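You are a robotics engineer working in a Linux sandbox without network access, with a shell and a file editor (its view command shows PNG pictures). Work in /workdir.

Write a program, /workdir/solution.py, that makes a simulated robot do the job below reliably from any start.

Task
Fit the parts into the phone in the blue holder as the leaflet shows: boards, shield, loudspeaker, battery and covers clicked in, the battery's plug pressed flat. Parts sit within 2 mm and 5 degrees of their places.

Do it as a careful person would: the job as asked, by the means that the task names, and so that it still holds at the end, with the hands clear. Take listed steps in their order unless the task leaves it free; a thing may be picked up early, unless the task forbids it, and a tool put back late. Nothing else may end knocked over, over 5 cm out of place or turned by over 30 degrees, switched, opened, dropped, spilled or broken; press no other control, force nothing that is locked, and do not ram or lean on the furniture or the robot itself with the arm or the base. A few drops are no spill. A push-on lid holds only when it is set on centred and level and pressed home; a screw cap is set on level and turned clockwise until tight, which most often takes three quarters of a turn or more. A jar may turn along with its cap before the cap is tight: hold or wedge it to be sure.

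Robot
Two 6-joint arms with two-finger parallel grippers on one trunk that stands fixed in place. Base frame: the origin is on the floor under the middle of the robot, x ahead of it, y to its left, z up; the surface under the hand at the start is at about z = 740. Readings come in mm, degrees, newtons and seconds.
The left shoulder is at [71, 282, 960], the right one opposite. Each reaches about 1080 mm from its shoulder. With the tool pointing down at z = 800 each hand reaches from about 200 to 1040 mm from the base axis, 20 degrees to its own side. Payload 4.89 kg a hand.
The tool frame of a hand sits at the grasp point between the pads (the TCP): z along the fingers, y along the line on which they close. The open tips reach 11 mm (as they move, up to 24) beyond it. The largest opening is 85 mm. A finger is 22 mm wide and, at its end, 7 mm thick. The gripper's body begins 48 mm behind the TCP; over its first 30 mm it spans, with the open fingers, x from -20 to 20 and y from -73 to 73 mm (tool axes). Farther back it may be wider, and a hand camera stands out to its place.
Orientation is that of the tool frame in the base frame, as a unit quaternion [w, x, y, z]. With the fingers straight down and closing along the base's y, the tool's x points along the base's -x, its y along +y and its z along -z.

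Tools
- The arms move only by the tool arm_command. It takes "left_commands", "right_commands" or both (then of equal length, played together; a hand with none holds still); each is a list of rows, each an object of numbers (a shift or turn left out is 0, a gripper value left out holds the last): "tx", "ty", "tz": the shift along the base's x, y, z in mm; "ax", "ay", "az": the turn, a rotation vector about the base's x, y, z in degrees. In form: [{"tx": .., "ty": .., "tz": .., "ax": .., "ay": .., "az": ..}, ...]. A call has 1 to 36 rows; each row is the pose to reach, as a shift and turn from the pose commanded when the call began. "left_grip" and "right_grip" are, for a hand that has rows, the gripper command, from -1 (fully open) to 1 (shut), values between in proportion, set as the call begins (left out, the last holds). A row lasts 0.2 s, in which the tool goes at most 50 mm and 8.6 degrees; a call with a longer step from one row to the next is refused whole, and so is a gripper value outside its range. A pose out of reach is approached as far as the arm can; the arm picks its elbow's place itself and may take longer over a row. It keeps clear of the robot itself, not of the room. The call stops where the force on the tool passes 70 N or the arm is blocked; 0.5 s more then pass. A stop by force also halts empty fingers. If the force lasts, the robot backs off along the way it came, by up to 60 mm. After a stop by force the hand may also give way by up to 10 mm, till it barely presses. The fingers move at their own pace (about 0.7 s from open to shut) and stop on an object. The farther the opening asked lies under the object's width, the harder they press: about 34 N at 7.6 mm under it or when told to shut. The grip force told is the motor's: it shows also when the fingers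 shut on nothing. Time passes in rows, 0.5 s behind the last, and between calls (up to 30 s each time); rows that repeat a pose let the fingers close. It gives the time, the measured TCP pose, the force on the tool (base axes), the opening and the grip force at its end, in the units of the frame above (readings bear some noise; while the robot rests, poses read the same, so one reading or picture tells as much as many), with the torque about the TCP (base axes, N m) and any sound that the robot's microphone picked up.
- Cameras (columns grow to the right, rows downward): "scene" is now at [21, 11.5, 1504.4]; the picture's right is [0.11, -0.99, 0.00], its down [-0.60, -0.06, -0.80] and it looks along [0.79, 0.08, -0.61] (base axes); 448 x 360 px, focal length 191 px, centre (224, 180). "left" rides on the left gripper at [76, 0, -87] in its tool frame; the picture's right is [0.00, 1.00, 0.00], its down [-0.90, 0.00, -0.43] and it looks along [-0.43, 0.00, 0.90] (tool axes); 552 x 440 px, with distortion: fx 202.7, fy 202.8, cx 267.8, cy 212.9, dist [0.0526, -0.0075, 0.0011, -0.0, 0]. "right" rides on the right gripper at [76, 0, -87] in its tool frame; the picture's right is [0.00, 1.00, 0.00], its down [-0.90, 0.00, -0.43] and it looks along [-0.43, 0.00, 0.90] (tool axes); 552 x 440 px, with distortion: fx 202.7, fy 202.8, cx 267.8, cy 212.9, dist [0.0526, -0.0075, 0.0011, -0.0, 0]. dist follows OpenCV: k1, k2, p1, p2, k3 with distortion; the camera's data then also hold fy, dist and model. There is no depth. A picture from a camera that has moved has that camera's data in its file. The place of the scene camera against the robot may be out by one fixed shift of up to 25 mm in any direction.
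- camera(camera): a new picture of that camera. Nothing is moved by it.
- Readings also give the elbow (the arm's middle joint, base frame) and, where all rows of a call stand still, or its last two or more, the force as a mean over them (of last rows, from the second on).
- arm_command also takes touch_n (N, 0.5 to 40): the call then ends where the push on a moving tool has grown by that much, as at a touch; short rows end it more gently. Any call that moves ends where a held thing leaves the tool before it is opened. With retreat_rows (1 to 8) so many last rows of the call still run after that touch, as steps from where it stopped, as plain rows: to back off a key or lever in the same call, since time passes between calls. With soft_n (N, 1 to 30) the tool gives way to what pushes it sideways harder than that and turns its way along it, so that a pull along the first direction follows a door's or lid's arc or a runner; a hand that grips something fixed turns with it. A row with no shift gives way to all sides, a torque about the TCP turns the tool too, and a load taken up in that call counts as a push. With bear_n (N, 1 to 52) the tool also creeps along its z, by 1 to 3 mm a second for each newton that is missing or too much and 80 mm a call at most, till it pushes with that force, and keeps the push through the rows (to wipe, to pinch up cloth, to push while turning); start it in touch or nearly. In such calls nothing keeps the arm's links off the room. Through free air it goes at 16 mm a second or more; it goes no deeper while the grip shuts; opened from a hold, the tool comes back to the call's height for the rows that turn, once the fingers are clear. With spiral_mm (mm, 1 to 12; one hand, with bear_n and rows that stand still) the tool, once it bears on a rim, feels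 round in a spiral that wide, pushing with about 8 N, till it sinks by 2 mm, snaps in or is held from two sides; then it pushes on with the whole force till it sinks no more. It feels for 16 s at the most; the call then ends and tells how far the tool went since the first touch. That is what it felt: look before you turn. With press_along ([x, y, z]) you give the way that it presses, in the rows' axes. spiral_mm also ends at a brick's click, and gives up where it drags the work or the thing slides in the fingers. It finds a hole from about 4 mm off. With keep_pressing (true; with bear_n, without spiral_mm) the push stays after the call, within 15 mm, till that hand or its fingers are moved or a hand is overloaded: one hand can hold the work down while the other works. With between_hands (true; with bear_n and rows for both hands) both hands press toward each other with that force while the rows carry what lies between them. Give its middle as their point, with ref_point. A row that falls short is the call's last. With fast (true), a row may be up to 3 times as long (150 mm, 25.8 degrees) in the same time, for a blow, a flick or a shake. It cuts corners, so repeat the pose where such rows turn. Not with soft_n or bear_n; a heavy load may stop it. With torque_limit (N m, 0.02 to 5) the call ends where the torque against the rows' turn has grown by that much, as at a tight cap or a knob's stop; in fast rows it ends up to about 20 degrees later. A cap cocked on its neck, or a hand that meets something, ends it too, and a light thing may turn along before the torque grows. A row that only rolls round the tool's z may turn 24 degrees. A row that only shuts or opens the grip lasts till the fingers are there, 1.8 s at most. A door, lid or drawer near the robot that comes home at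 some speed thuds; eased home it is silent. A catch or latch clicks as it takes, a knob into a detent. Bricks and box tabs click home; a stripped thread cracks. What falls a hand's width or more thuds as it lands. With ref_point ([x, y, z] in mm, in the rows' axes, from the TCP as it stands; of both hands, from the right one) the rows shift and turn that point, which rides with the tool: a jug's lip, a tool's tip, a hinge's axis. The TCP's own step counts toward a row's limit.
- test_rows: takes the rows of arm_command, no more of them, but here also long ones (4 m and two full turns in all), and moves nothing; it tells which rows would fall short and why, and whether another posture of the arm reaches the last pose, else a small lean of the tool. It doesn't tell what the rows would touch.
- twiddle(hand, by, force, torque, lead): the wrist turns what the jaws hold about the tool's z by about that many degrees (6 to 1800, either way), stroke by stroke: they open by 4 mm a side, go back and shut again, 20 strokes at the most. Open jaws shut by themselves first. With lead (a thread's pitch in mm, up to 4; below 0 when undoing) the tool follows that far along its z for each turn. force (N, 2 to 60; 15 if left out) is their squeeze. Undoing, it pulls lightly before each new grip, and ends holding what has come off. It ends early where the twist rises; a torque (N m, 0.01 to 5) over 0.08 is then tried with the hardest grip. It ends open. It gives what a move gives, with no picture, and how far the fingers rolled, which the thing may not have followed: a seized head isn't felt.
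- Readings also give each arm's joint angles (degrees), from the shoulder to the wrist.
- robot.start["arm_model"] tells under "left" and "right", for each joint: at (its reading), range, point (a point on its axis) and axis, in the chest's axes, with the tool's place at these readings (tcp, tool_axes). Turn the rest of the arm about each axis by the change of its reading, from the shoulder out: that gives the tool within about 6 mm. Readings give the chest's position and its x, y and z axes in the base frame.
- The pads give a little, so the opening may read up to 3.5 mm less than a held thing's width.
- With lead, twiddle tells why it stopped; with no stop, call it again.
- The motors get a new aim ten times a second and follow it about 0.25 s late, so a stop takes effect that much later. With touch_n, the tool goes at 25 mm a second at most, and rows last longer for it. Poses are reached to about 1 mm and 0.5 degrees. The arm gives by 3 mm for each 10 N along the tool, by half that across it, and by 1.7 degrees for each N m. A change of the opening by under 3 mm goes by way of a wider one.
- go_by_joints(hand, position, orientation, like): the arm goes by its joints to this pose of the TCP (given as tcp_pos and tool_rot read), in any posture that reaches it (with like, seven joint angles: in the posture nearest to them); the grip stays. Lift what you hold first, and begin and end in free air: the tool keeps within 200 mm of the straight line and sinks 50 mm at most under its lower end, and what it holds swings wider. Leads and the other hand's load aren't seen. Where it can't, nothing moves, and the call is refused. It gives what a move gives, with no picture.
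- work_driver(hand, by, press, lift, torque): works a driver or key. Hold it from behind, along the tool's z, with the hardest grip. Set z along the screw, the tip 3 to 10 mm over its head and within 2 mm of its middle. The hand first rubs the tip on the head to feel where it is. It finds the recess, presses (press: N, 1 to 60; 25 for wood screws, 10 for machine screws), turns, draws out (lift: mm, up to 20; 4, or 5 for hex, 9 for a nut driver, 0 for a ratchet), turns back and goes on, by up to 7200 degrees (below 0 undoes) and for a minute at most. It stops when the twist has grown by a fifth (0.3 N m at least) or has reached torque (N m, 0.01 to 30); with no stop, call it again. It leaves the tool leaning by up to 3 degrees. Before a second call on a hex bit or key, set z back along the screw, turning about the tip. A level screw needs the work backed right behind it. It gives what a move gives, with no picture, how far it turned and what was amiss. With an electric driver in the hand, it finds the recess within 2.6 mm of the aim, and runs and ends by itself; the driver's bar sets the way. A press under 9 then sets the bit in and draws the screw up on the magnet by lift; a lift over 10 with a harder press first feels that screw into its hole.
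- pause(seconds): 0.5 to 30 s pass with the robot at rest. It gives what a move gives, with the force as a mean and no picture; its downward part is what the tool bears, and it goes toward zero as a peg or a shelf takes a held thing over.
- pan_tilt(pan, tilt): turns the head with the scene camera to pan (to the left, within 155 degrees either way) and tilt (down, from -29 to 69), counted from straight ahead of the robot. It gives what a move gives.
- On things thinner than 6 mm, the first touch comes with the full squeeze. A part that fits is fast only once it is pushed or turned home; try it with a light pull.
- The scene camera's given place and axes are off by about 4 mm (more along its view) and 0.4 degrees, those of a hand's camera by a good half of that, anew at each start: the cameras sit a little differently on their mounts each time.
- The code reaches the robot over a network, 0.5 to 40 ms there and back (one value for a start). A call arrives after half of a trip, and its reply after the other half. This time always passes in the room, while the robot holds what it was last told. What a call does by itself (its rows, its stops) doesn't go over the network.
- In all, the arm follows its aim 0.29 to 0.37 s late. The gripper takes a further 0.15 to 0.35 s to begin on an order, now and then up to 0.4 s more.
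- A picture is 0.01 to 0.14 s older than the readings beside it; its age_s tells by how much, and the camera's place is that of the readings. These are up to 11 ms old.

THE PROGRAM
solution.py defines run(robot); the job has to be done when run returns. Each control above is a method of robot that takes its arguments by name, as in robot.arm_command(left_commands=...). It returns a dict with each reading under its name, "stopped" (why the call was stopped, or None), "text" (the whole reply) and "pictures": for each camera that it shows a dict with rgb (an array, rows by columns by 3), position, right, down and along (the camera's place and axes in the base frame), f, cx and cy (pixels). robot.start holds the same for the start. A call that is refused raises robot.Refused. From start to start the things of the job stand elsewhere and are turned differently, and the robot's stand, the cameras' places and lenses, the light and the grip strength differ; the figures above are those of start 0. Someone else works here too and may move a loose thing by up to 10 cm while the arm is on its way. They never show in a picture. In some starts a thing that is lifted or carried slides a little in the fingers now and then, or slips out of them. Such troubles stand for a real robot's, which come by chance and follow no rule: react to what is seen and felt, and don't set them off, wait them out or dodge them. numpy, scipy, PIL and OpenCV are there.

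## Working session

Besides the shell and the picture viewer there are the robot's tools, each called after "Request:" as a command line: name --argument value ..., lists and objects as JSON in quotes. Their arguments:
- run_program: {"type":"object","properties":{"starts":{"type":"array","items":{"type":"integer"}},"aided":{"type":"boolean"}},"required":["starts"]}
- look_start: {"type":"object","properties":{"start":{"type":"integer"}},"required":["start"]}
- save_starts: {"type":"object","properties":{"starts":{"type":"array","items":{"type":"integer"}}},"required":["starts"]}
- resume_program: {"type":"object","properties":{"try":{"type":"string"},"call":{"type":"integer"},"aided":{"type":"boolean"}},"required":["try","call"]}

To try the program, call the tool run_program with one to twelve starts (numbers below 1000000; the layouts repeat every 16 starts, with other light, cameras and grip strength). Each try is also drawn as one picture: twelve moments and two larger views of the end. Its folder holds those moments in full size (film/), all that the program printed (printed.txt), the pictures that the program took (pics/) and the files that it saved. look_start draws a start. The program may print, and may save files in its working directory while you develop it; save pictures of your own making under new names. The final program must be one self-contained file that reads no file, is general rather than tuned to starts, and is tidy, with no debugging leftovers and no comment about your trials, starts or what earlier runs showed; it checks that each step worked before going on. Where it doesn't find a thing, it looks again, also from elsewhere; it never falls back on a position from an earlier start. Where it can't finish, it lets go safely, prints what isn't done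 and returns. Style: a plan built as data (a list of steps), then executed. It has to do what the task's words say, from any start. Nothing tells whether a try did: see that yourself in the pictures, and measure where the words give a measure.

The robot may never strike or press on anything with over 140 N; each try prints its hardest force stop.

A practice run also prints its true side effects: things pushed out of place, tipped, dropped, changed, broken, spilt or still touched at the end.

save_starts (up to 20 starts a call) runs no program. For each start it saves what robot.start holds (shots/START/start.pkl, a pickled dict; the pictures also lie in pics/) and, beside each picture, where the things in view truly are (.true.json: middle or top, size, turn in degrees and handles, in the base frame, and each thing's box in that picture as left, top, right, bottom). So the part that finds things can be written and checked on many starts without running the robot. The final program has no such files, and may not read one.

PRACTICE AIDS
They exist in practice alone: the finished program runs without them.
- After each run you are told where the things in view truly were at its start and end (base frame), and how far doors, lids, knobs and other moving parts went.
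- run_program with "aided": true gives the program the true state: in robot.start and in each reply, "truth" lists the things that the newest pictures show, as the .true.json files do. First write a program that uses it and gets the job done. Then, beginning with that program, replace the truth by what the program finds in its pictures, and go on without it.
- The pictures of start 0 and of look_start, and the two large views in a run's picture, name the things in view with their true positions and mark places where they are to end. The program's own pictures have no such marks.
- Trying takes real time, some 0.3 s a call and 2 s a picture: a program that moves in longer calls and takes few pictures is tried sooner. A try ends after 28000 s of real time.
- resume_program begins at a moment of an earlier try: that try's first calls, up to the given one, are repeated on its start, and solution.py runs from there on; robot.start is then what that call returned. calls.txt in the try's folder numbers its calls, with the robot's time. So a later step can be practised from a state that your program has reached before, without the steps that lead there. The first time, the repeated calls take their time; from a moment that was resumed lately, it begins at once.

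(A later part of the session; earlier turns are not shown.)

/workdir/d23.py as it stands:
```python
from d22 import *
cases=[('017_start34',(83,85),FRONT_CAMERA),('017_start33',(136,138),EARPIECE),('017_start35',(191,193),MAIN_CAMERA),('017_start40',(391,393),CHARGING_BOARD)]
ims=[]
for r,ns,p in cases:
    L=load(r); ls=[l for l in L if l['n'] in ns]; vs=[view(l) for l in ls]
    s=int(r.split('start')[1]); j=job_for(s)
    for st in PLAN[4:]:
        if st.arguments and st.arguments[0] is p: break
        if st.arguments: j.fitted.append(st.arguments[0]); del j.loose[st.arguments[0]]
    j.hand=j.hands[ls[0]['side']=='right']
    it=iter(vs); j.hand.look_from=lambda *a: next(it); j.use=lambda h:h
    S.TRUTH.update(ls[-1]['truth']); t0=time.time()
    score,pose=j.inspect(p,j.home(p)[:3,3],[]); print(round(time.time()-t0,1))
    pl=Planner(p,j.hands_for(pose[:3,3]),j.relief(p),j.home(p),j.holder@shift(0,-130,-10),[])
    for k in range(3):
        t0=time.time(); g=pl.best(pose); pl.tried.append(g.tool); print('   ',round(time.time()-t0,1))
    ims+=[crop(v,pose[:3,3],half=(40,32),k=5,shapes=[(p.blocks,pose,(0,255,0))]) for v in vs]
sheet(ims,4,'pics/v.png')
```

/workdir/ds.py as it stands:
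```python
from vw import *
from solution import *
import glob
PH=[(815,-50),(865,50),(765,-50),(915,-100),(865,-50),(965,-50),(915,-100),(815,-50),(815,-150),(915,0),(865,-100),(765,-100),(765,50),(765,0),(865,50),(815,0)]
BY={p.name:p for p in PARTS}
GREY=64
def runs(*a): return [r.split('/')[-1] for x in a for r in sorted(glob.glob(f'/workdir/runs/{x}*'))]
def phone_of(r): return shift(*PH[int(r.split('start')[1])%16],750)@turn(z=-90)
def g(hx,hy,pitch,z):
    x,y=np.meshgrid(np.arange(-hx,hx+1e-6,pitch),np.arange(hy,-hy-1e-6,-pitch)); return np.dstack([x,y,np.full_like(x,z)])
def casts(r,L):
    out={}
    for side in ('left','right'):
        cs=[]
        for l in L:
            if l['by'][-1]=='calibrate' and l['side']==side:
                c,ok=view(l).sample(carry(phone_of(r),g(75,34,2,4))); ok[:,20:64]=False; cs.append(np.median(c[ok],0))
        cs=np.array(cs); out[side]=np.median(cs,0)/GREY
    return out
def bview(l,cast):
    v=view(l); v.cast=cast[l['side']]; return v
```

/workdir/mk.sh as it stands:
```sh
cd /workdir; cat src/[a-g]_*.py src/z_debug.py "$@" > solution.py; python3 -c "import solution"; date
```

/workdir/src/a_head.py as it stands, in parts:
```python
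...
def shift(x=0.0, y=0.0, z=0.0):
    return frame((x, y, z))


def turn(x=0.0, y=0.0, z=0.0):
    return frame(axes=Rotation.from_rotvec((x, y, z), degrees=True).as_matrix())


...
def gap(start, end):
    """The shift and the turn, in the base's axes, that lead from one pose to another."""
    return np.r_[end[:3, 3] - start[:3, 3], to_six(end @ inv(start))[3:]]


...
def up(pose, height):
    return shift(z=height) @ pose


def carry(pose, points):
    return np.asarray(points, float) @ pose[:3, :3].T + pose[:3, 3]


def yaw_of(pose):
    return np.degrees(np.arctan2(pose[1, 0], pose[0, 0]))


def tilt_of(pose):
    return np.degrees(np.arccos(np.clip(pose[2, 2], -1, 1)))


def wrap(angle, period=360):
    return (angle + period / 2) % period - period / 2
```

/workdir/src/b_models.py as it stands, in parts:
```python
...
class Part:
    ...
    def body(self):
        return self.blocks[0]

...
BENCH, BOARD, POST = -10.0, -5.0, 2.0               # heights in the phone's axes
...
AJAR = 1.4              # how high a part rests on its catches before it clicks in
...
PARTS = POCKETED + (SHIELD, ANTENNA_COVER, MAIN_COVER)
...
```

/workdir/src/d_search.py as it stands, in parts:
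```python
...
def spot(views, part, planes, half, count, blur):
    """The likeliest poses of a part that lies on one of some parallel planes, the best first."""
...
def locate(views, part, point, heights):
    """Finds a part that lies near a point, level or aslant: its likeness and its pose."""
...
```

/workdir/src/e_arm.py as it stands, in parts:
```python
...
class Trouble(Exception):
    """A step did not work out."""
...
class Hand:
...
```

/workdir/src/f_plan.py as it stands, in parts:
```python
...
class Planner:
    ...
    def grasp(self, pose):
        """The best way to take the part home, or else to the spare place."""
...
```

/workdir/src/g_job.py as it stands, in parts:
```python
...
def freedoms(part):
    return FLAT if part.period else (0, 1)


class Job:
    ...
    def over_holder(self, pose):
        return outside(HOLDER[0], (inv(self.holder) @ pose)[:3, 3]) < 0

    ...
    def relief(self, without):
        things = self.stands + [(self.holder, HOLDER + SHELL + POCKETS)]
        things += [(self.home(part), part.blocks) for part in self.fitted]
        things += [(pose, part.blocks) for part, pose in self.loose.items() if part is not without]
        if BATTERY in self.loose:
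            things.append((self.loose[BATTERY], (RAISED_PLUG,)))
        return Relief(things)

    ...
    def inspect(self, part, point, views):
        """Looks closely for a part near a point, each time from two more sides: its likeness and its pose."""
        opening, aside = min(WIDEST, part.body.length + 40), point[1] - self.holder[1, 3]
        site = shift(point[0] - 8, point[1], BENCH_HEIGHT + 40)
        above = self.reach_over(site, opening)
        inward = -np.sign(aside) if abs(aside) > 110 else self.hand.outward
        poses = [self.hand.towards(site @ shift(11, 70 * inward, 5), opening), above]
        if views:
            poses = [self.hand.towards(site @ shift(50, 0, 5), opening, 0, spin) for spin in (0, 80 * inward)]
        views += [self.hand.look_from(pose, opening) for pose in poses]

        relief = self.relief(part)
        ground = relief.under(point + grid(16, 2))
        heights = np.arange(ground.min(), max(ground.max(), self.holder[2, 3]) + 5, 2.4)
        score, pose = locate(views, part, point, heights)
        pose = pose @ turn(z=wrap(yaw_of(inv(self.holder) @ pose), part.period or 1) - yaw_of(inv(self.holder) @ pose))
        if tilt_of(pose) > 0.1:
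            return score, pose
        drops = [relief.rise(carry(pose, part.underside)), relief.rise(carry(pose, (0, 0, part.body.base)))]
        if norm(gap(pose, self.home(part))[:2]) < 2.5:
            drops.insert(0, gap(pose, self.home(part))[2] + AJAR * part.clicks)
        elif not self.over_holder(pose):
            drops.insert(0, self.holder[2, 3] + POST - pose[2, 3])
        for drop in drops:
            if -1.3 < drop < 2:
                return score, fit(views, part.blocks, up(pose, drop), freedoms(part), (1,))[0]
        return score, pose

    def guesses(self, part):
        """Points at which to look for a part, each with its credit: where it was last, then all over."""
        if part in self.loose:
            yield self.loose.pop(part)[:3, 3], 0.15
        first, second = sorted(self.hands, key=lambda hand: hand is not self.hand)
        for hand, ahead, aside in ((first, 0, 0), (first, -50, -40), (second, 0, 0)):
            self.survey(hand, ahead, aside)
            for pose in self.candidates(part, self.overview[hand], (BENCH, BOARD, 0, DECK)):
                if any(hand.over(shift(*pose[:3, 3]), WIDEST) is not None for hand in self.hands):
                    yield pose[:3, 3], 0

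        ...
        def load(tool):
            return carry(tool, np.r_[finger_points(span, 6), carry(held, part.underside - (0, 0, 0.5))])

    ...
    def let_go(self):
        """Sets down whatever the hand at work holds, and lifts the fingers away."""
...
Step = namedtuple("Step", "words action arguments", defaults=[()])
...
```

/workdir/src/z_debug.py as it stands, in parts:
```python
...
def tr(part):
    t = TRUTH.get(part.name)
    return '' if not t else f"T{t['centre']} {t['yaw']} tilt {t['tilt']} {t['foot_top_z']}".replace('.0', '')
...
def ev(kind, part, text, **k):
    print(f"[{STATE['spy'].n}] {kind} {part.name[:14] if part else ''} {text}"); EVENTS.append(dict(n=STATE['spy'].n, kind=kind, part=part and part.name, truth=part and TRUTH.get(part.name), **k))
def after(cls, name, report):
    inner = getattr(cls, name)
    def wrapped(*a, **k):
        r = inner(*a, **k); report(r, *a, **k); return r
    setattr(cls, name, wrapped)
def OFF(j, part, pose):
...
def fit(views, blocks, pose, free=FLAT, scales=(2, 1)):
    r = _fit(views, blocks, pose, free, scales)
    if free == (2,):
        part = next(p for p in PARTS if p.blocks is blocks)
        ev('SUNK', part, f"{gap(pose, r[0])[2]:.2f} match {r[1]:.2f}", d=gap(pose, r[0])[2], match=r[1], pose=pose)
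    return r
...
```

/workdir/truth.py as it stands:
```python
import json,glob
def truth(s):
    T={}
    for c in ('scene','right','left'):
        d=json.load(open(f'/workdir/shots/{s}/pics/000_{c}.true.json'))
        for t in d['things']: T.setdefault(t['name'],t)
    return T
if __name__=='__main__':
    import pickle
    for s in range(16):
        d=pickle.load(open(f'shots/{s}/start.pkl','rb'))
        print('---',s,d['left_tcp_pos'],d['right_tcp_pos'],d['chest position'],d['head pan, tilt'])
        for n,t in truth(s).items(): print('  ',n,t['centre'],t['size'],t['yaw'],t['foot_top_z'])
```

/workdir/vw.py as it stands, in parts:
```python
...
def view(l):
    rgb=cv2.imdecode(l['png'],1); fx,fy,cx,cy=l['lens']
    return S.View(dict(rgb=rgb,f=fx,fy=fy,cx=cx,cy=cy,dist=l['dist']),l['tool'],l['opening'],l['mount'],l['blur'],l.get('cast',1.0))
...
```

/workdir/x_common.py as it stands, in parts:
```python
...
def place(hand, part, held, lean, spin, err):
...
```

View /workdir/pics/v.png

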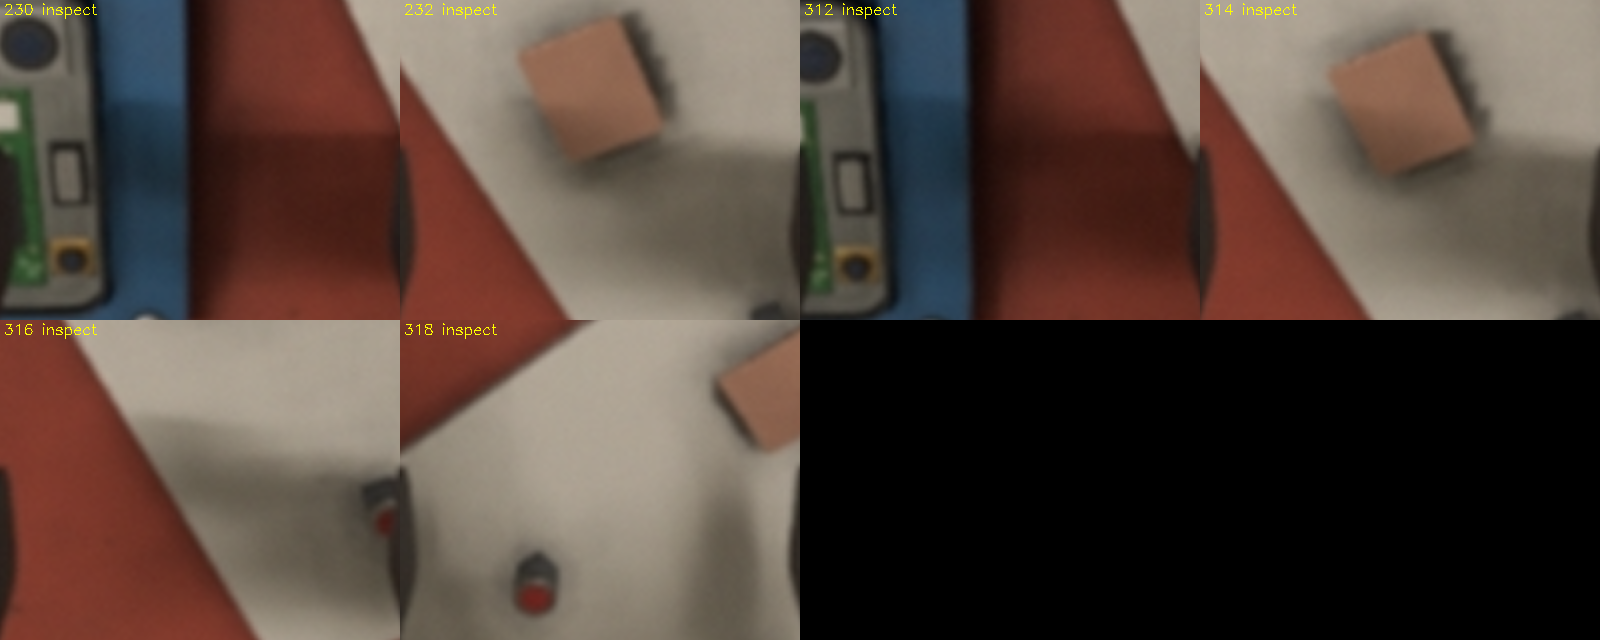

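```bash
cd /workdir && export OMP_NUM_THREADS=1 OPENBLAS_NUM_THREADS=1 && cat > d24.py <<'E'
from d22 import *
from multiprocessing import Pool
def sees(r):
    L=[l for l in load(r) if l['by'][-1]=='inspect']; E=pickle.load(open(f'runs/{r}/events.pkl','rb'))
    ph=[e['phone'] for e in E if e['kind']=='CALIB'][-1]
    for e in E:
        if e['kind']=='SEE':
            ls=[l for l in L if l['n']<=e['n']][-e['views']:]
            yield e,ls,ph
def one(r):
    out=[]
    for e,ls,ph in sees(r):
        p=BY[e['part']]; t=e['truth']; vs=[view(l) for l in ls]
        if t['tilt']>1: continue
        home=norm(e['off'][:2])<9
        z=750+p.place[2]+AJAR*p.clicks if home else 752
        st=shift(*e['pose'][:2,3],e['pose'][2,3])@turn(z=yaw_of(e['pose']))
        fr,m1=fit(vs,p.blocks,st,(0,1,2)+(5,)*bool(p.period),(1,))
        s0=spot(vs,p,[shift(*e['point'][:2],z)],14,1,.8)[0][1]
        fl,m2=fit(vs,p.blocks,s0,freedoms(p),(1,))
        l1,l2=(spot(vs,p,[q],0,1,.8)[0][0] for q in (fr,fl))
        out.append((r,e['n'],p.name,home,fr[2,3]-z,m2/m1,l2-l1,*(fl[:2,3]-t['centre'][:2]),wrap(yaw_of(fl)-t['yaw'],p.period or 1e-3),*(s0[:2,3]-t['centre'][:2])))
    return out
if __name__=='__main__':
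    R=sum(Pool(2).map(one,runs(*sys.argv[1:])),[])
    for home in (False,True):
      for p in PARTS:
        a=np.array([x[4:] for x in R if x[2]==p.name and x[3]==home])
        print(home,p.name[:12].ljust(12),'dz %.1f..%.1f'%(a[:,0].min(),a[:,0].max()),'ratio %.2f'%a[:,1].min(),'dl %.2f..%.2f'%(a[:,2].min(),a[:,2].max()),'err',a[:,3:6].min(0).round(1),a[:,3:6].max(0).round(1),'spot',np.abs(a[:,6:]).max(0).round(1))
E
python3 d24.py 018
```

```text
False front camera dz -1.3..-0.2 ratio 0.94 dl -0.03..0.00 err [-0.9 -0.6 -5.6] [0.1 0.3 6.2] spot [0.8 0.8]
False earpiece     dz -1.0..-0.0 ratio 0.96 dl -0.06..0.00 err [-0.6 -0.4 -0.4] [0.1 0.5 2. ] spot [0.7 0.6]
False wide camera  dz -1.4..-0.5 ratio 0.94 dl -0.04..0.01 err [-0.7 -0.7 -2.5] [-0.2  0.4  1.2] spot [0.9 0.6]
False main camera  dz -0.6..0.0 ratio 0.99 dl -0.00..0.01 err [-0.9 -0.7 -0.7] [-0.   0.3  2. ] spot [0.7 0.9]
False main board   dz -0.5..0.2 ratio 0.99 dl -0.01..0.00 err [-0.6 -0.6 -0.7] [0.4 0.4 0.4] spot [1. 1.]
False vibration mo dz -1.2..0.9 ratio 0.91 dl -0.01..0.09 err [-1.2 -0.3  0. ] [0.5 0.7 0. ] spot [0.8 0.7]
False charging boa dz -0.8..0.1 ratio 0.97 dl -0.02..0.00 err [-0.6 -0.4 -0.6] [0.2 0.6 0.7] spot [1.2 0.8]
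False loudspeaker  dz -1.0..0.1 ratio 0.91 dl -0.02..0.01 err [-0.6 -0.3 -0.4] [0.2 0.5 0.8] spot [0.9 1.2]
False yellow-edged dz -1.1..-0.4 ratio 0.95 dl -0.01..0.01 err [-0.5 -0.1  0.2] [0.  0.9 1. ] spot [2.1 1.1]
False copper shiel dz -0.6..4.3 ratio 0.89 dl -0.00..0.08 err [-1.5 -0.8 -1.1] [0.1 0.3 1.2] spot [1.2 0.8]
False white antenn dz -0.2..0.4 ratio 0.98 dl -0.00..0.00 err [-0.8 -0.5 -0.2] [0.3 0.3 0.6] spot [1.  0.7]
False main board c dz -1.0..-0.2 ratio 0.94 dl -0.02..0.02 err [-0.6 -0.4 -0.5] [0.1 0.5 0.7] spot [1.1 1.2]
True front camera dz -0.8..0.6 ratio 0.99 dl -0.00..0.02 err [-0.4 -0.3 -2.7] [0.5 0.2 3.9] spot [0.5 0.4]
True earpiece     dz -0.2..0.5 ratio 0.96 dl -0.01..0.03 err [-0.7 -0.6 -1.2] [0.3 0.6 0.6] spot [0.5 0.7]
True wide camera  dz -0.8..0.1 ratio 0.93 dl -0.01..0.00 err [-1.2  0.  -1.6] [0.6 0.8 1.8] spot [1.3 0.6]
True main camera  dz -0.8..0.1 ratio 0.96 dl -0.00..0.00 err [-0.9 -0.2 -0.9] [-0.2  0.5  2.6] spot [1.  0.8]
True main board   dz -0.3..0.2 ratio 0.99 dl -0.00..0.00 err [-0.4 -0.1 -0.4] [0.6 0.5 0.4] spot [0.6 0.9]
True vibration mo dz -0.1..0.7 ratio 0.98 dl -0.01..0.01 err [-0.6 -0.5 -0. ] [0.7 0.5 0. ] spot [0.6 0.8]
True charging boa dz -0.3..0.5 ratio 0.98 dl -0.00..0.01 err [-1.  -0.4 -0.3] [-0.   0.4  1.2] spot [1.1 0.8]
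True loudspeaker  dz -0.6..0.3 ratio 0.96 dl -0.01..0.00 err [-0.4 -0.6 -0.2] [0.3 0.1 0.6] spot [0.3 0.4]
True yellow-edged dz -0.3..0.2 ratio 0.99 dl -0.00..0.01 err [-0.6 -0.5 -0.2] [0.3 0.7 0.9] spot [0.1 0.9]
True copper shiel dz -0.0..0.9 ratio 0.95 dl -0.00..0.01 err [-0.5 -0.4 -0.9] [0.4 0.3 0.9] spot [0.7 1. ]
True white antenn dz -0.1..0.4 ratio 0.98 dl -0.00..0.00 err [-0.6 -0.3 -0.1] [0.4 0.4 1.2] spot [0.7 1.1]
True main board c dz -0.4..0.5 ratio 0.98 dl -0.01..0.01 err [-0.5 -0.5 -0.7] [0.6 0.5 0.4] spot [0.9 1.3]
```

```bash
cd /workdir && cat calls.py; python3 calls.py 018_start42 390-415; python3 calls.py 018_start35 360-371;  python3 calls.py 018_start35 387-399
```

```text
import pickle,sys,numpy as np
C=pickle.load(open(f'/workdir/runs/{sys.argv[1]}/calls.pkl','rb')); a,b=map(int,sys.argv[2].split('-'))
for n,name,k,r in C:
    if a<=n<=b:
        if name!='arm_command': print(n,name); continue
        s='left' if 'left_commands' in k else 'right'; rows=k[s+'_commands']
        print(n,len(rows),[round(v,1) for v in rows[-1].values()],{a:(round(85*(1-b)/2,1) if 'grip' in a else b) for a,b in k.items() if 'commands' not in a},r['clock'],r[s+'_tcp_pos'],r[s+'_wrist_force'],r[s+'_grip_width'],r[s+'_gripper_force'],(r['stopped'] or '')[:70],r.get('heard',''))
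390 camera
391 1 [0.0, 0.0, 5.8, -0.0, -0.0, 0.0] {} 587.0 [762.9, -338.1, 798.0] [-0.1, -0.8, 0.4] 85.4 0.2  
392 6 [-10.9, -2.7, -19.5, -0.0, -0.0, 13.4] {'right_grip': 85.0} 588.9 [752.6, -340.9, 778.8] [0.5, 0.5, 0.4] 85.4 0.0  
393 4 [-0.2, -0.0, -8.2, -0.0, -0.0, -0.0] {} 590.3 [751.8, -340.7, 770.9] [0.0, 0.1, 0.0] 85.4 0.1  
394 3 [-0.1, -0.0, -0.3, -0.0, -0.0, -0.0] {} 591.6 [750.9, -341.2, 770.1] [0.1, 0.6, 0.4] 85.4 0.1  
395 9 [0.0, 0.0, -6.0, -0.0, 0.0, -0.0] {'touch_n': 2.0} 594.0 [750.4, -340.5, 764.7] [-0.1, -0.3, 1.5] 85.4 0.9  
396 4 [0.0, 0.0, 0.0, -0.0, 0.0, -0.0] {'right_grip': 76.0} 595.9 [750.4, -341.1, 765.0] [0.2, -2.8, 2.4] 76.9 1.6  
397 4 [0.0, 0.0, 0.0, -0.0, 0.0, -0.0] {'right_grip': 85.0} 597.7 [750.7, -340.0, 764.0] [-0.2, 0.1, 1.2] 85.3 0.2  
398 3 [0.0, 0.0, 10.0, 0.0, 0.0, -0.0] {} 599.0 [750.4, -340.0, 774.3] [1.2, 0.5, -0.1] 85.0 0.1  
399 3 [0.0, 0.0, 23.5, -0.0, 0.0, -0.0] {} 600.2 [750.3, -340.9, 797.7] [-0.6, 0.1, 0.9] 85.0 0.1  
400 7 [12.0, 72.2, -1.1, 0.0, 0.0, -13.4] {'right_grip': 85.0} 602.2 [763.1, -269.0, 796.0] [-0.2, -0.5, 0.1] 84.9 0.0  
401 camera
402 1 [0.0, 0.0, 1.1, 0.0, -0.0, -0.0] {} 603.1 [763.2, -269.1, 797.0] [-0.3, -0.2, -0.2] 85.1 0.0  
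403 6 [0.0, -70.0, -6.1, -0.0, -0.0, -0.0] {'right_grip': 85.0} 605.0 [761.8, -339.9, 790.5] [0.4, -0.4, 0.0] 84.7 0.0  
404 camera
405 1 [0.0, 0.0, 6.2, 0.0, -0.0, -0.0] {} 606.8 [761.6, -339.9, 797.4] [0.1, -0.5, 0.0] 85.4 0.0  
406 7 [-7.9, -1.1, -17.5, -1.1, 11.9, 10.6] {'right_grip': 85.0} 608.9 [755.9, -339.5, 779.4] [0.0, 0.2, 0.0] 84.7 0.1  
407 3 [-0.1, -0.1, -8.0, 0.0, 0.0, 0.0] {} 610.1 [754.9, -339.4, 771.2] [0.1, 1.2, -0.3] 84.7 0.1  
408 3 [0.0, -0.1, 0.1, 0.0, 0.0, 0.0] {} 611.4 [754.9, -340.7, 772.0] [-0.3, -0.3, 0.1] 84.7 0.1  
409 3 [0.0, 0.1, -0.1, 0.0, 0.1, 0.0] {} 612.6 [755.2, -339.6, 771.5] [0.9, 0.1, -0.4] 84.7 0.2  
410 3 [-0.0, -0.1, 0.0, 0.0, 0.0, 0.0] {} 613.9 [755.2, -339.8, 771.7] [-0.4, 0.0, 0.7] 84.7 0.0  
411 9 [0.0, 0.0, -6.0, -0.0, -0.0, -0.0] {'touch_n': 2.0} 616.3 [755.3, -339.6, 765.2] [-0.3, -0.3, -0.5] 85.3 0.1  
412 4 [0.0, 0.0, 0.0, 0.0, 0.0, 0.0] {'right_grip': 76.0} 618.1 [755.4, -339.6, 765.6] [-0.2, -0.5, 2.5] 84.1 27.0  
413 4 [0.0, 0.0, 12.0, 0.0, 0.0, 0.0] {} 619.6 [754.5, -339.8, 776.9] [-0.5, 1.0, -1.6] 84.1 26.3  
414 camera
415 19 [103.4, 230.9, -0.0, 0.0, 0.0, -10.7] {} 624.2 [857.4, -109.2, 777.9] [0.4, -1.4, -0.5] 84.1 26.4  
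360 camera
361 1 [0.0, 0.0, 6.0, 0.0, -0.0, 0.0] {} 552.5 [874.4, -340.6, 798.0] [0.3, -0.4, 0.1] 85.4 0.1  
362 5 [-12.3, -0.0, -19.5, -0.0, 0.0, 2.7] {'right_grip': 85.0} 554.2 [861.6, -340.2, 778.0] [-0.8, 0.9, 0.6] 85.4 0.0  
363 4 [0.0, -0.0, -8.1, -0.0, 0.0, 0.0] {} 555.6 [861.8, -340.0, 770.0] [-0.6, 0.1, -1.3] 85.4 0.1  
364 3 [-0.0, -0.1, -0.1, 0.0, -0.0, 0.0] {} 556.9 [861.6, -340.0, 769.9] [0.0, -0.4, 0.5] 85.4 0.0  
365 3 [0.0, -0.1, -0.1, -0.0, 0.0, 0.0] {} 558.2 [862.3, -340.5, 769.5] [0.4, -0.1, -0.4] 85.4 0.0  
366 9 [0.0, 0.0, -6.0, 0.0, 0.0, 0.0] {'touch_n': 2.0} 560.7 [861.3, -340.6, 764.0] [0.3, 0.1, 0.7] 85.4 0.0  
367 4 [0.0, 0.0, 0.0, 0.0, 0.0, 0.0] {'right_grip': 76.0} 562.6 [861.4, -340.7, 764.4] [0.6, 0.3, 2.6] 84.5 38.5  
368 4 [0.0, 0.0, 12.0, 0.0, 0.0, 0.0] {} 564.1 [862.1, -340.5, 776.0] [0.6, -0.1, -0.4] 84.5 37.7  
369 camera
370 20 [44.6, 231.0, 0.8, -0.0, 0.0, -2.4] {} 566.4 [768.7, -259.9, 776.4] [0.3, 0.3, 0.4] 76.3 0.1 stopped in row 9 (right hand): the held thing left the tool; the comma 
371 3 [0.0, 0.0, 10.0, -0.0, 0.0, -0.0] {} 567.7 [769.7, -261.4, 785.9] [0.5, -0.6, -0.2] 76.6 0.0  
387 camera
388 1 [0.0, 0.0, 6.1, 0.0, 0.0, 0.0] {} 600.4 [836.8, -314.0, 796.7] [0.4, -0.4, 1.1] 85.2 0.0  
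389 6 [-21.3, 1.8, -29.4, -0.1, -13.9, -0.9] {'right_grip': 85.0} 602.3 [814.7, -312.7, 767.6] [-0.1, 0.5, -1.0] 85.2 0.0  
390 3 [0.0, 0.0, -8.0, -0.0, -0.0, 0.0] {} 603.6 [814.8, -312.8, 759.7] [0.1, -0.1, 0.4] 85.2 0.1  
391 3 [-0.0, 0.1, 0.0, -0.0, -0.0, 0.0] {} 604.9 [814.7, -312.8, 759.6] [-0.1, -0.4, -0.2] 85.2 0.0  
392 3 [0.0, 0.1, 0.0, -0.0, -0.0, 0.0] {} 606.2 [815.4, -313.1, 760.3] [-0.4, 0.5, 0.1] 85.2 0.1  
393 3 [-0.1, 0.1, -0.1, -0.0, -0.0, 0.0] {} 607.5 [815.5, -312.3, 759.7] [-0.7, -0.2, 0.4] 85.2 0.2  
394 13 [0.0, 0.0, -9.0, -0.0, 0.0, 0.0] {'touch_n': 2.0} 610.7 [815.4, -312.3, 753.3] [0.1, 0.0, 0.0] 85.2 0.4 stopped in row 13 (right hand): the force on the tool changed by as mu 
395 1 [0.0, 0.0, -1.0, 0.0, 0.0, 0.0] {} 611.5 [815.4, -313.1, 753.3] [0.9, 1.3, 2.0] 85.2 0.4  
396 4 [0.0, 0.0, 0.0, 0.0, 0.0, 0.0] {'right_grip': 76.0} 614.1 [814.9, -313.2, 754.2] [-1.6, -1.0, 4.9] 83.9 38.3  
397 5 [0.0, 0.0, 17.1, 0.0, 0.0, 0.0] {} 616.2 [814.5, -313.2, 769.4] [-0.2, -0.4, 0.2] 75.8 0.1 stopped in row 5 (right hand): the held thing left the tool; the comma 
398 3 [0.0, 0.0, 10.0, -0.0, 0.0, -0.0] {} 617.5 [814.8, -313.1, 779.4] [0.4, -1.3, 0.3] 75.8 0.1  
399 2 [0.0, 0.0, 19.7, 0.0, 0.0, -0.0] {} 618.6 [814.6, -313.2, 798.8] [-0.3, -0.5, -0.5] 75.8 0.0  
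```

```bash
cd /workdir && python3 - <<'E'
s=open('src/g_job.py').read()
a=s.index("        score, pose = locate(views, part, point, heights)"); b=s.index("    def guesses")
s=s[:a]+'''        score, pose = locate(views, part, point, heights)
        if tilt_of(pose) < 0.1:
            score, pose = spot(views, part, [self.resting(part, pose, relief)], 4, 1, 0.8)[0]
            pose = fit(views, part.blocks, pose, freedoms(part), (1,))[0]
        yaw = yaw_of(inv(self.holder) @ pose)
        return score, pose @ turn(z=wrap(yaw, part.period or 1) - yaw)

    def resting(self, part, pose, relief):
        """Brings the pose of a level part to the height of what it most likely lies on."""
        rises = [relief.rise(carry(pose, points)) for points in (part.underside, (0, 0, part.body.base))]
        if norm(gap(pose, self.home(part))[:2]) < 2.5:
            rises.insert(0, gap(pose, self.home(part))[2] + AJAR * part.clicks)
        elif not self.over_holder(pose):
            rises.insert(0, self.holder[2, 3] + POST - pose[2, 3])
        rise = next((rise for rise in rises if -1.3 < rise < 2), min(rises, key=abs))
        return up(pose, rise) if abs(rise) < 5 else pose

'''+s[b:]
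open('src/g_job.py','w').write(s)
E
cat > x_drop.py <<'E'

import random
DROPPED = set(); CHANCE = 1.0
_put, _play = Job.put, Hand.play
def put(j, part, held, grasp):
    if part not in DROPPED and random.random() < CHANCE: STATE['drop'] = (part, grasp.grip.span)
    DROPPED.add(part)
    return _put(j, part, held, grasp)
def play(h, poses, opening=None, **o):
    if 'drop' not in STATE: return _play(h, poses, opening, **o)
    part, span = STATE.pop('drop'); k = random.randrange(0, max(1, len(poses) - 4))
    if k: _play(h, poses[:k])
    ev('DROP', part, f'row {k} of {len(poses)}')
    _play(h, poses[k:k + 5], min(85, span + 4))
    raise Trouble('dropped')
Job.put, Hand.play = put, play
_fit_part = Job.fit_part
ATTEMPTS = 12
def fit_part(j, part):
    n = STATE['spy'].n
    try: _fit_part(j, part); ev('DONE', part, f"calls {STATE['spy'].n - n} {tr(part)}", ok=True)
    except Exception as e:
        ev('DONE', part, f"FAILED {e} calls {STATE['spy'].n - n} {tr(part)}", ok=False)
        if not isinstance(e, Trouble): print(traceback.format_exc())
        j.let_go()
Job.fit_part = fit_part
PLAN = [Step(s.words, getattr(Job, s.action.__name__), s.arguments) for s in PLAN]
E
sh mk.sh x_drop.py
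```

```text
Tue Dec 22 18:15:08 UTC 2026Traceback (most recent call last):
  File "<string>", line 1, in <module>
    import solution
  File "/workdir/solution.py", line 1373, in <module>
    PLAN = [Step(s.words, getattr(Job, s.action.__name__), s.arguments) for s in PLAN]
                          ~~~~~~~^^^^^^^^^^^^^^^^^^^^^^^^
AttributeError: type object 'Job' has no attribute 'wrapped'
```

Request:
run_program --starts '[16,17,19,20,23,27]' --aided true

```text
start 16: the program crashed; ended at 0 s after 0 calls; force stops 0; side effects: none; picture: runs/019_start16/film.png
truly, at the start (base frame, mm): main camera middle [699.0, 189.0, 755.0], turned -93.0 degrees; wide camera middle [768.0, 240.0, 755.0], turned -107.0 degrees; front camera middle [690.0, 131.0, 754.0], turned -95.0 degrees; earpiece middle [709.0, 250.0, 754.0], turned -104.0 degrees; main board middle [759.0, 183.0, 754.0], turned -96.0 degrees; copper shield can middle [749.0, 122.0, 752.0], turned -103.0 degrees; charging board middle [870.0, -320.0, 754.0], turned -98.0 degrees; loudspeaker box middle [883.0, -267.0, 754.0], turned -109.0 degrees; yellow-edged phone battery middle [777.0, -280.0, 754.0], turned -101.0 degrees; main board cover middle [834.0, 197.0, 752.0], turned -102.0 degrees; white antenna cover middle [857.0, -377.0, 752.0], turned -99.0 degrees; knurled ring nut middle [670.0, 365.0, 747.0], turned -90.0 degrees; steel heater tube middle [745.0, 355.0, 789.0], turned -90.0 degrees; new heater middle [805.0, 355.0, 782.0], turned -90.0 degrees; heater stand middle [805.0, 355.0, 753.0], turned -90.0 degrees; small parts board middle [770.0, 177.0, 746.0], turned -99.0 degrees
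truly, at the end (base frame, mm): main camera middle [699.0, 189.0, 755.0], turned -93.0 degrees; wide camera middle [768.0, 240.0, 755.0], turned -107.0 degrees; front camera middle [690.0, 131.0, 754.0], turned -95.0 degrees; earpiece middle [709.0, 250.0, 754.0], turned -104.0 degrees; main board middle [759.0, 183.0, 754.0], turned -96.0 degrees; copper shield can middle [749.0, 122.0, 752.0], turned -103.0 degrees; charging board middle [870.0, -320.0, 754.0], turned -98.0 degrees; loudspeaker box middle [883.0, -267.0, 754.0], turned -109.0 degrees; yellow-edged phone battery middle [777.0, -280.0, 754.0], turned -101.0 degrees; main board cover middle [834.0, 197.0, 752.0], turned -102.0 degrees; white antenna cover middle [857.0, -377.0, 752.0], turned -99.0 degrees; knurled ring nut middle [670.0, 365.0, 747.0], turned -90.0 degrees; steel heater tube middle [745.0, 355.0, 789.0], turned -90.0 degrees; new heater middle [805.0, 355.0, 782.0], turned -90.0 degrees; heater stand middle [805.0, 355.0, 753.0], turned -90.0 degrees; small parts board middle [770.0, 177.0, 746.0], turned -99.0 degrees
Traceback (most recent call last):
  File "solution.py", line 1373, in <module>
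    PLAN = [Step(s.words, getattr(Job, s.action.__name__), s.arguments) for s in PLAN]
                          ~~~~~~~^^^^^^^^^^^^^^^^^^^^^^^^
AttributeError: type object 'Job' has no attribute 'wrapped'

start 17: the program crashed; ended at 0 s after 0 calls; force stops 0; side effects: none; picture: runs/019_start17/film.png
truly, at the start (base frame, mm): main camera middle [735.0, 256.0, 755.0], turned -79.0 degrees; wide camera middle [789.0, 324.0, 755.0], turned -93.0 degrees; earpiece middle [729.0, 318.0, 754.0], turned -90.0 degrees; main board middle [795.0, 266.0, 754.0], turned -82.0 degrees; copper shield can middle [801.0, 204.0, 752.0], turned -89.0 degrees; charging board middle [822.0, -160.0, 754.0], turned -92.0 degrees; loudspeaker box middle [828.0, -106.0, 754.0], turned -103.0 degrees; yellow-edged phone battery middle [724.0, -131.0, 754.0], turned -95.0 degrees; main board cover middle [864.0, 299.0, 752.0], turned -88.0 degrees; white antenna cover middle [815.0, -218.0, 752.0], turned -93.0 degrees; knurled ring nut middle [720.0, 465.0, 747.0], turned -90.0 degrees; steel heater tube middle [795.0, 455.0, 789.0], turned -90.0 degrees; small parts board middle [807.0, 263.0, 746.0], turned -85.0 degrees; battery parts board middle [777.0, -155.0, 746.0], turned -97.0 degrees; new heater middle [855.0, 455.0, 782.0], turned -90.0 degrees; heater stand middle [855.0, 455.0, 753.0], turned -90.0 degrees
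truly, at the end (base frame, mm): main camera middle [735.0, 256.0, 755.0], turned -79.0 degrees; wide camera middle [789.0, 324.0, 755.0], turned -93.0 degrees; earpiece middle [729.0, 318.0, 754.0], turned -90.0 degrees; main board middle [795.0, 266.0, 754.0], turned -82.0 degrees; copper shield can middle [801.0, 204.0, 752.0], turned -89.0 degrees; charging board middle [822.0, -160.0, 754.0], turned -92.0 degrees; loudspeaker box middle [828.0, -106.0, 754.0], turned -103.0 degrees; yellow-edged phone battery middle [724.0, -131.0, 754.0], turned -95.0 degrees; main board cover middle [864.0, 299.0, 752.0], turned -88.0 degrees; white antenna cover middle [815.0, -218.0, 752.0], turned -93.0 degrees; knurled ring nut middle [720.0, 465.0, 747.0], turned -90.0 degrees; steel heater tube middle [795.0, 455.0, 789.0], turned -90.0 degrees; small parts board middle [807.0, 263.0, 746.0], turned -85.0 degrees; battery parts board middle [777.0, -155.0, 746.0], turned -97.0 degrees; new heater middle [855.0, 455.0, 782.0], turned -90.0 degrees; heater stand middle [855.0, 455.0, 753.0], turned -90.0 degrees
Traceback (most recent call last):
  File "solution.py", line 1373, in <module>
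    PLAN = [Step(s.words, getattr(Job, s.action.__name__), s.arguments) for s in PLAN]
                          ~~~~~~~^^^^^^^^^^^^^^^^^^^^^^^^
AttributeError: type object 'Job' has no attribute 'wrapped'

start 19: the program crashed; ended at 0 s after 0 calls; force stops 0; side effects: none; picture: runs/019_start19/film.png
truly, at the start (base frame, mm): main camera middle [753.0, 135.0, 755.0], turned -83.0 degrees; wide camera middle [812.0, 198.0, 755.0], turned -97.0 degrees; earpiece middle [752.0, 196.0, 754.0], turned -94.0 degrees; main board middle [813.0, 140.0, 754.0], turned -86.0 degrees; copper shield can middle [815.0, 78.0, 752.0], turned -93.0 degrees; charging board middle [971.0, -359.0, 754.0], turned -85.0 degrees; loudspeaker box middle [971.0, -304.0, 754.0], turned -96.0 degrees; yellow-edged phone battery middle [871.0, -340.0, 754.0], turned -88.0 degrees; main board cover middle [885.0, 168.0, 752.0], turned -92.0 degrees; white antenna cover middle [970.0, -417.0, 752.0], turned -86.0 degrees; knurled ring nut middle [770.0, 315.0, 747.0], turned -90.0 degrees; steel heater tube middle [845.0, 305.0, 789.0], turned -90.0 degrees; small parts board middle [825.0, 136.0, 746.0], turned -89.0 degrees
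truly, at the end (base frame, mm): main camera middle [753.0, 135.0, 755.0], turned -83.0 degrees; wide camera middle [812.0, 198.0, 755.0], turned -97.0 degrees; earpiece middle [752.0, 196.0, 754.0], turned -94.0 degrees; main board middle [813.0, 140.0, 754.0], turned -86.0 degrees; copper shield can middle [815.0, 78.0, 752.0], turned -93.0 degrees; charging board middle [971.0, -359.0, 754.0], turned -85.0 degrees; loudspeaker box middle [971.0, -304.0, 754.0], turned -96.0 degrees; yellow-edged phone battery middle [871.0, -340.0, 754.0], turned -88.0 degrees; main board cover middle [885.0, 168.0, 752.0], turned -92.0 degrees; white antenna cover middle [970.0, -417.0, 752.0], turned -86.0 degrees; knurled ring nut middle [770.0, 315.0, 747.0], turned -90.0 degrees; steel heater tube middle [845.0, 305.0, 789.0], turned -90.0 degrees; small parts board middle [825.0, 136.0, 746.0], turned -89.0 degrees
Traceback (most recent call last):
  File "solution.py", line 1373, in <module>
    PLAN = [Step(s.words, getattr(Job, s.action.__name__), s.arguments) for s in PLAN]
                          ~~~~~~~^^^^^^^^^^^^^^^^^^^^^^^^
AttributeError: type object 'Job' has no attribute 'wrapped'

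start 20: the program crashed; ended at 0 s after 0 calls; force stops 0; side effects: none; picture: runs/019_start20/film.png
truly, at the start (base frame, mm): main camera middle [729.0, 196.0, 755.0], turned -92.0 degrees; wide camera middle [796.0, 249.0, 755.0], turned -106.0 degrees; earpiece middle [737.0, 257.0, 754.0], turned -103.0 degrees; main board middle [789.0, 191.0, 754.0], turned -95.0 degrees; copper shield can middle [780.0, 130.0, 752.0], turned -102.0 degrees; charging board middle [906.0, -270.0, 754.0], turned -78.0 degrees; loudspeaker box middle [899.0, -215.0, 754.0], turned -89.0 degrees; yellow-edged phone battery middle [804.0, -265.0, 754.0], turned -81.0 degrees; main board cover middle [863.0, 207.0, 752.0], turned -101.0 degrees; white antenna cover middle [913.0, -327.0, 752.0], turned -79.0 degrees; knurled ring nut middle [720.0, 365.0, 747.0], turned -90.0 degrees; battery parts board middle [861.0, -276.0, 746.0], turned -83.0 degrees; steel heater tube middle [795.0, 355.0, 789.0], turned -90.0 degrees; empty phone frame middle [865.0, -50.0, 754.0], turned -90.0 degrees
truly, at the end (base frame, mm): main camera middle [729.0, 196.0, 755.0], turned -92.0 degrees; wide camera middle [796.0, 249.0, 755.0], turned -106.0 degrees; earpiece middle [737.0, 257.0, 754.0], turned -103.0 degrees; main board middle [789.0, 191.0, 754.0], turned -95.0 degrees; copper shield can middle [780.0, 130.0, 752.0], turned -102.0 degrees; charging board middle [906.0, -270.0, 754.0], turned -78.0 degrees; loudspeaker box middle [899.0, -215.0, 754.0], turned -89.0 degrees; yellow-edged phone battery middle [804.0, -265.0, 754.0], turned -81.0 degrees; main board cover middle [863.0, 207.0, 752.0], turned -101.0 degrees; white antenna cover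 middle [913.0, -327.0, 752.0], turned -79.0 degrees; knurled ring nut middle [720.0, 365.0, 747.0], turned -90.0 degrees; battery parts board middle [861.0, -276.0, 746.0], turned -83.0 degrees; steel heater tube middle [795.0, 355.0, 789.0], turned -90.0 degrees; empty phone frame middle [865.0, -50.0, 754.0], turned -90.0 degrees
Traceback (most recent call last):
  File "solution.py", line 1373, in <module>
    PLAN = [Step(s.words, getattr(Job, s.action.__name__), s.arguments) for s in PLAN]
                          ~~~~~~~^^^^^^^^^^^^^^^^^^^^^^^^
AttributeError: type object 'Job' has no attribute 'wrapped'

start 23: the program crashed; ended at 0 s after 0 calls; force stops 0; side effects: none; picture: runs/019_start23/film.png
truly, at the start (base frame, mm): main camera middle [666.0, 171.0, 755.0], turned -69.0 degrees; wide camera middle [708.0, 246.0, 755.0], turned -83.0 degrees; front camera middle [681.0, 115.0, 754.0], turned -71.0 degrees; earpiece middle [650.0, 231.0, 754.0], turned -80.0 degrees; vibration motor middle [807.0, 156.0, 754.0], turned -75.0 degrees; main board middle [723.0, 190.0, 754.0], turned -72.0 degrees; copper shield can middle [739.0, 130.0, 752.0], turned -79.0 degrees; charging board middle [809.0, -263.0, 754.0], turned -91.0 degrees; loudspeaker box middle [815.0, -208.0, 754.0], turned -102.0 degrees; yellow-edged phone battery middle [711.0, -234.0, 754.0], turned -94.0 degrees; main board cover middle [786.0, 234.0, 752.0], turned -78.0 degrees; white antenna cover middle [803.0, -320.0, 752.0], turned -92.0 degrees; battery ribbon plug middle [723.0, -187.0, 761.0], turned to 45.0 degrees (shut 0.0, open 70.0); battery parts board middle [764.0, -258.0, 746.0], turned -96.0 degrees; steel heater tube middle [745.0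, 355.0, 789.0], turned -90.0 degrees; new heater middle [805.0, 355.0, 782.0], turned -90.0 degrees
truly, at the end (base frame, mm): main camera middle [666.0, 171.0, 755.0], turned -69.0 degrees; wide camera middle [708.0, 246.0, 755.0], turned -83.0 degrees; front camera middle [681.0, 115.0, 754.0], turned -71.0 degrees; earpiece middle [650.0, 231.0, 754.0], turned -80.0 degrees; vibration motor middle [807.0, 156.0, 754.0], turned -75.0 degrees; main board middle [723.0, 190.0, 754.0], turned -72.0 degrees; copper shield can middle [739.0, 130.0, 752.0], turned -79.0 degrees; charging board middle [809.0, -263.0, 754.0], turned -91.0 degrees; loudspeaker box middle [815.0, -208.0, 754.0], turned -102.0 degrees; yellow-edged phone battery middle [711.0, -234.0, 754.0], turned -94.0 degrees; main board cover middle [786.0, 234.0, 752.0], turned -78.0 degrees; white antenna cover middle [803.0, -320.0, 752.0], turned -92.0 degrees; battery ribbon plug middle [723.0, -187.0, 761.0], turned to 45.0 degrees (shut 0.0, open 70.0); battery parts board middle [764.0, -258.0, 746.0], turned -96.0 degrees; steel heater tube middle [745.0, 355.0, 789.0], turned -90.0 degrees; new heater middle [805.0, 355.0, 782.0], turned -90.0 degrees
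truly, parts that move: battery ribbon plug turns from 0 (shut) to 70 (open) degrees: 45 at the start, 45 to 45 on the way, 45 at the end
Traceback (most recent call last):
  File "solution.py", line 1373, in <module>
    PLAN = [Step(s.words, getattr(Job, s.action.__name__), s.arguments) for s in PLAN]
                          ~~~~~~~^^^^^^^^^^^^^^^^^^^^^^^^
AttributeError: type object 'Job' has no attribute 'wrapped'

start 27: the program crashed; ended at 0 s after 0 calls; force stops 0; side effects: none; picture: runs/019_start27/film.png
truly, at the start (base frame, mm): main camera middle [660.0, 156.0, 755.0], turned -90.0 degrees; wide camera middle [726.0, 212.0, 755.0], turned -104.0 degrees; front camera middle [654.0, 99.0, 754.0], turned -92.0 degrees; earpiece middle [666.0, 218.0, 754.0], turned -101.0 degrees; vibration motor middle [786.0, 93.0, 754.0], turned -96.0 degrees; main board middle [720.0, 154.0, 754.0], turned -93.0 degrees; copper shield can middle [714.0, 93.0, 752.0], turned -100.0 degrees; charging board middle [772.0, -348.0, 754.0], turned -65.0 degrees; loudspeaker box middle [753.0, -296.0, 754.0], turned -76.0 degrees; yellow-edged phone battery middle [672.0, -365.0, 754.0], turned -68.0 degrees; main board cover middle [794.0, 173.0, 752.0], turned -99.0 degrees; white antenna cover middle [792.0, -402.0, 752.0], turned -66.0 degrees; empty phone frame middle [765.0, -100.0, 754.0], turned -90.0 degrees; battery parts board middle [730.0, -363.0, 746.0], turned -70.0 degrees; steel heater tube middle [695.0, 305.0, 789.0], turned -90.0 degrees; knurled ring nut middle [620.0, 315.0, 747.0], turned -90.0 degrees
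truly, at the end (base frame, mm): main camera middle [660.0, 156.0, 755.0], turned -90.0 degrees; wide camera middle [726.0, 212.0, 755.0], turned -104.0 degrees; front camera middle [654.0, 99.0, 754.0], turned -92.0 degrees; earpiece middle [666.0, 218.0, 754.0], turned -101.0 degrees; vibration motor middle [786.0, 93.0, 754.0], turned -96.0 degrees; main board middle [720.0, 154.0, 754.0], turned -93.0 degrees; copper shield can middle [714.0, 93.0, 752.0], turned -100.0 degrees; charging board middle [772.0, -348.0, 754.0], turned -65.0 degrees; loudspeaker box middle [753.0, -296.0, 754.0], turned -76.0 degrees; yellow-edged phone battery middle [672.0, -365.0, 754.0], turned -68.0 degrees; main board cover middle [794.0, 173.0, 752.0], turned -99.0 degrees; white antenna cover middle [792.0, -402.0, 752.0], turned -66.0 degrees; empty phone frame middle [765.0, -100.0, 754.0], turned -90.0 degrees; battery parts board middle [730.0, -363.0, 746.0], turned -70.0 degrees; steel heater tube middle [695.0, 305.0, 789.0], turned -90.0 degrees; knurled ring nut middle [620.0, 315.0, 747.0], turned -90.0 degrees
Traceback (most recent call last):
  File "solution.py", line 1373, in <module>
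    PLAN = [Step(s.words, getattr(Job, s.action.__name__), s.arguments) for s in PLAN]
                          ~~~~~~~^^^^^^^^^^^^^^^^^^^^^^^^
AttributeError: type object 'Job' has no attribute 'wrapped'
```

```bash
cd /workdir && sed -i 's/    setattr(cls, name, wrapped)/    wrapped.__name__ = name; setattr(cls, name, wrapped)/' src/z_debug.py && sh mk.sh x_drop.py && export OMP_NUM_THREADS=1 && python3 d23.py | grep SEE
```

```text
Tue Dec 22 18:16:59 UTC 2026
[0] SEE front camera -0.04 v2 off [0.2 0.3 0.  0.  0. ] T[786, 25, 757] -90 tilt 35 [753, 761]
[0] SEE earpiece 0.41 v2 off [ 0.2  4.8  2.1 -2.4 16.5] T[873, 126, 757] -92 tilt 15 [753, 761]
[0] SEE main camera 0.56 v2 off [-0.3  6.2  1.8  0.9 16.8] T[894, -30, 758] -90 tilt 20 [753, 763]
[0] SEE charging board 0.45 v2 off [ 0.2 -4.4  2.5 -1.3  0. ] T[816, -216, 757] -90 tilt 7 [753, 761]
```

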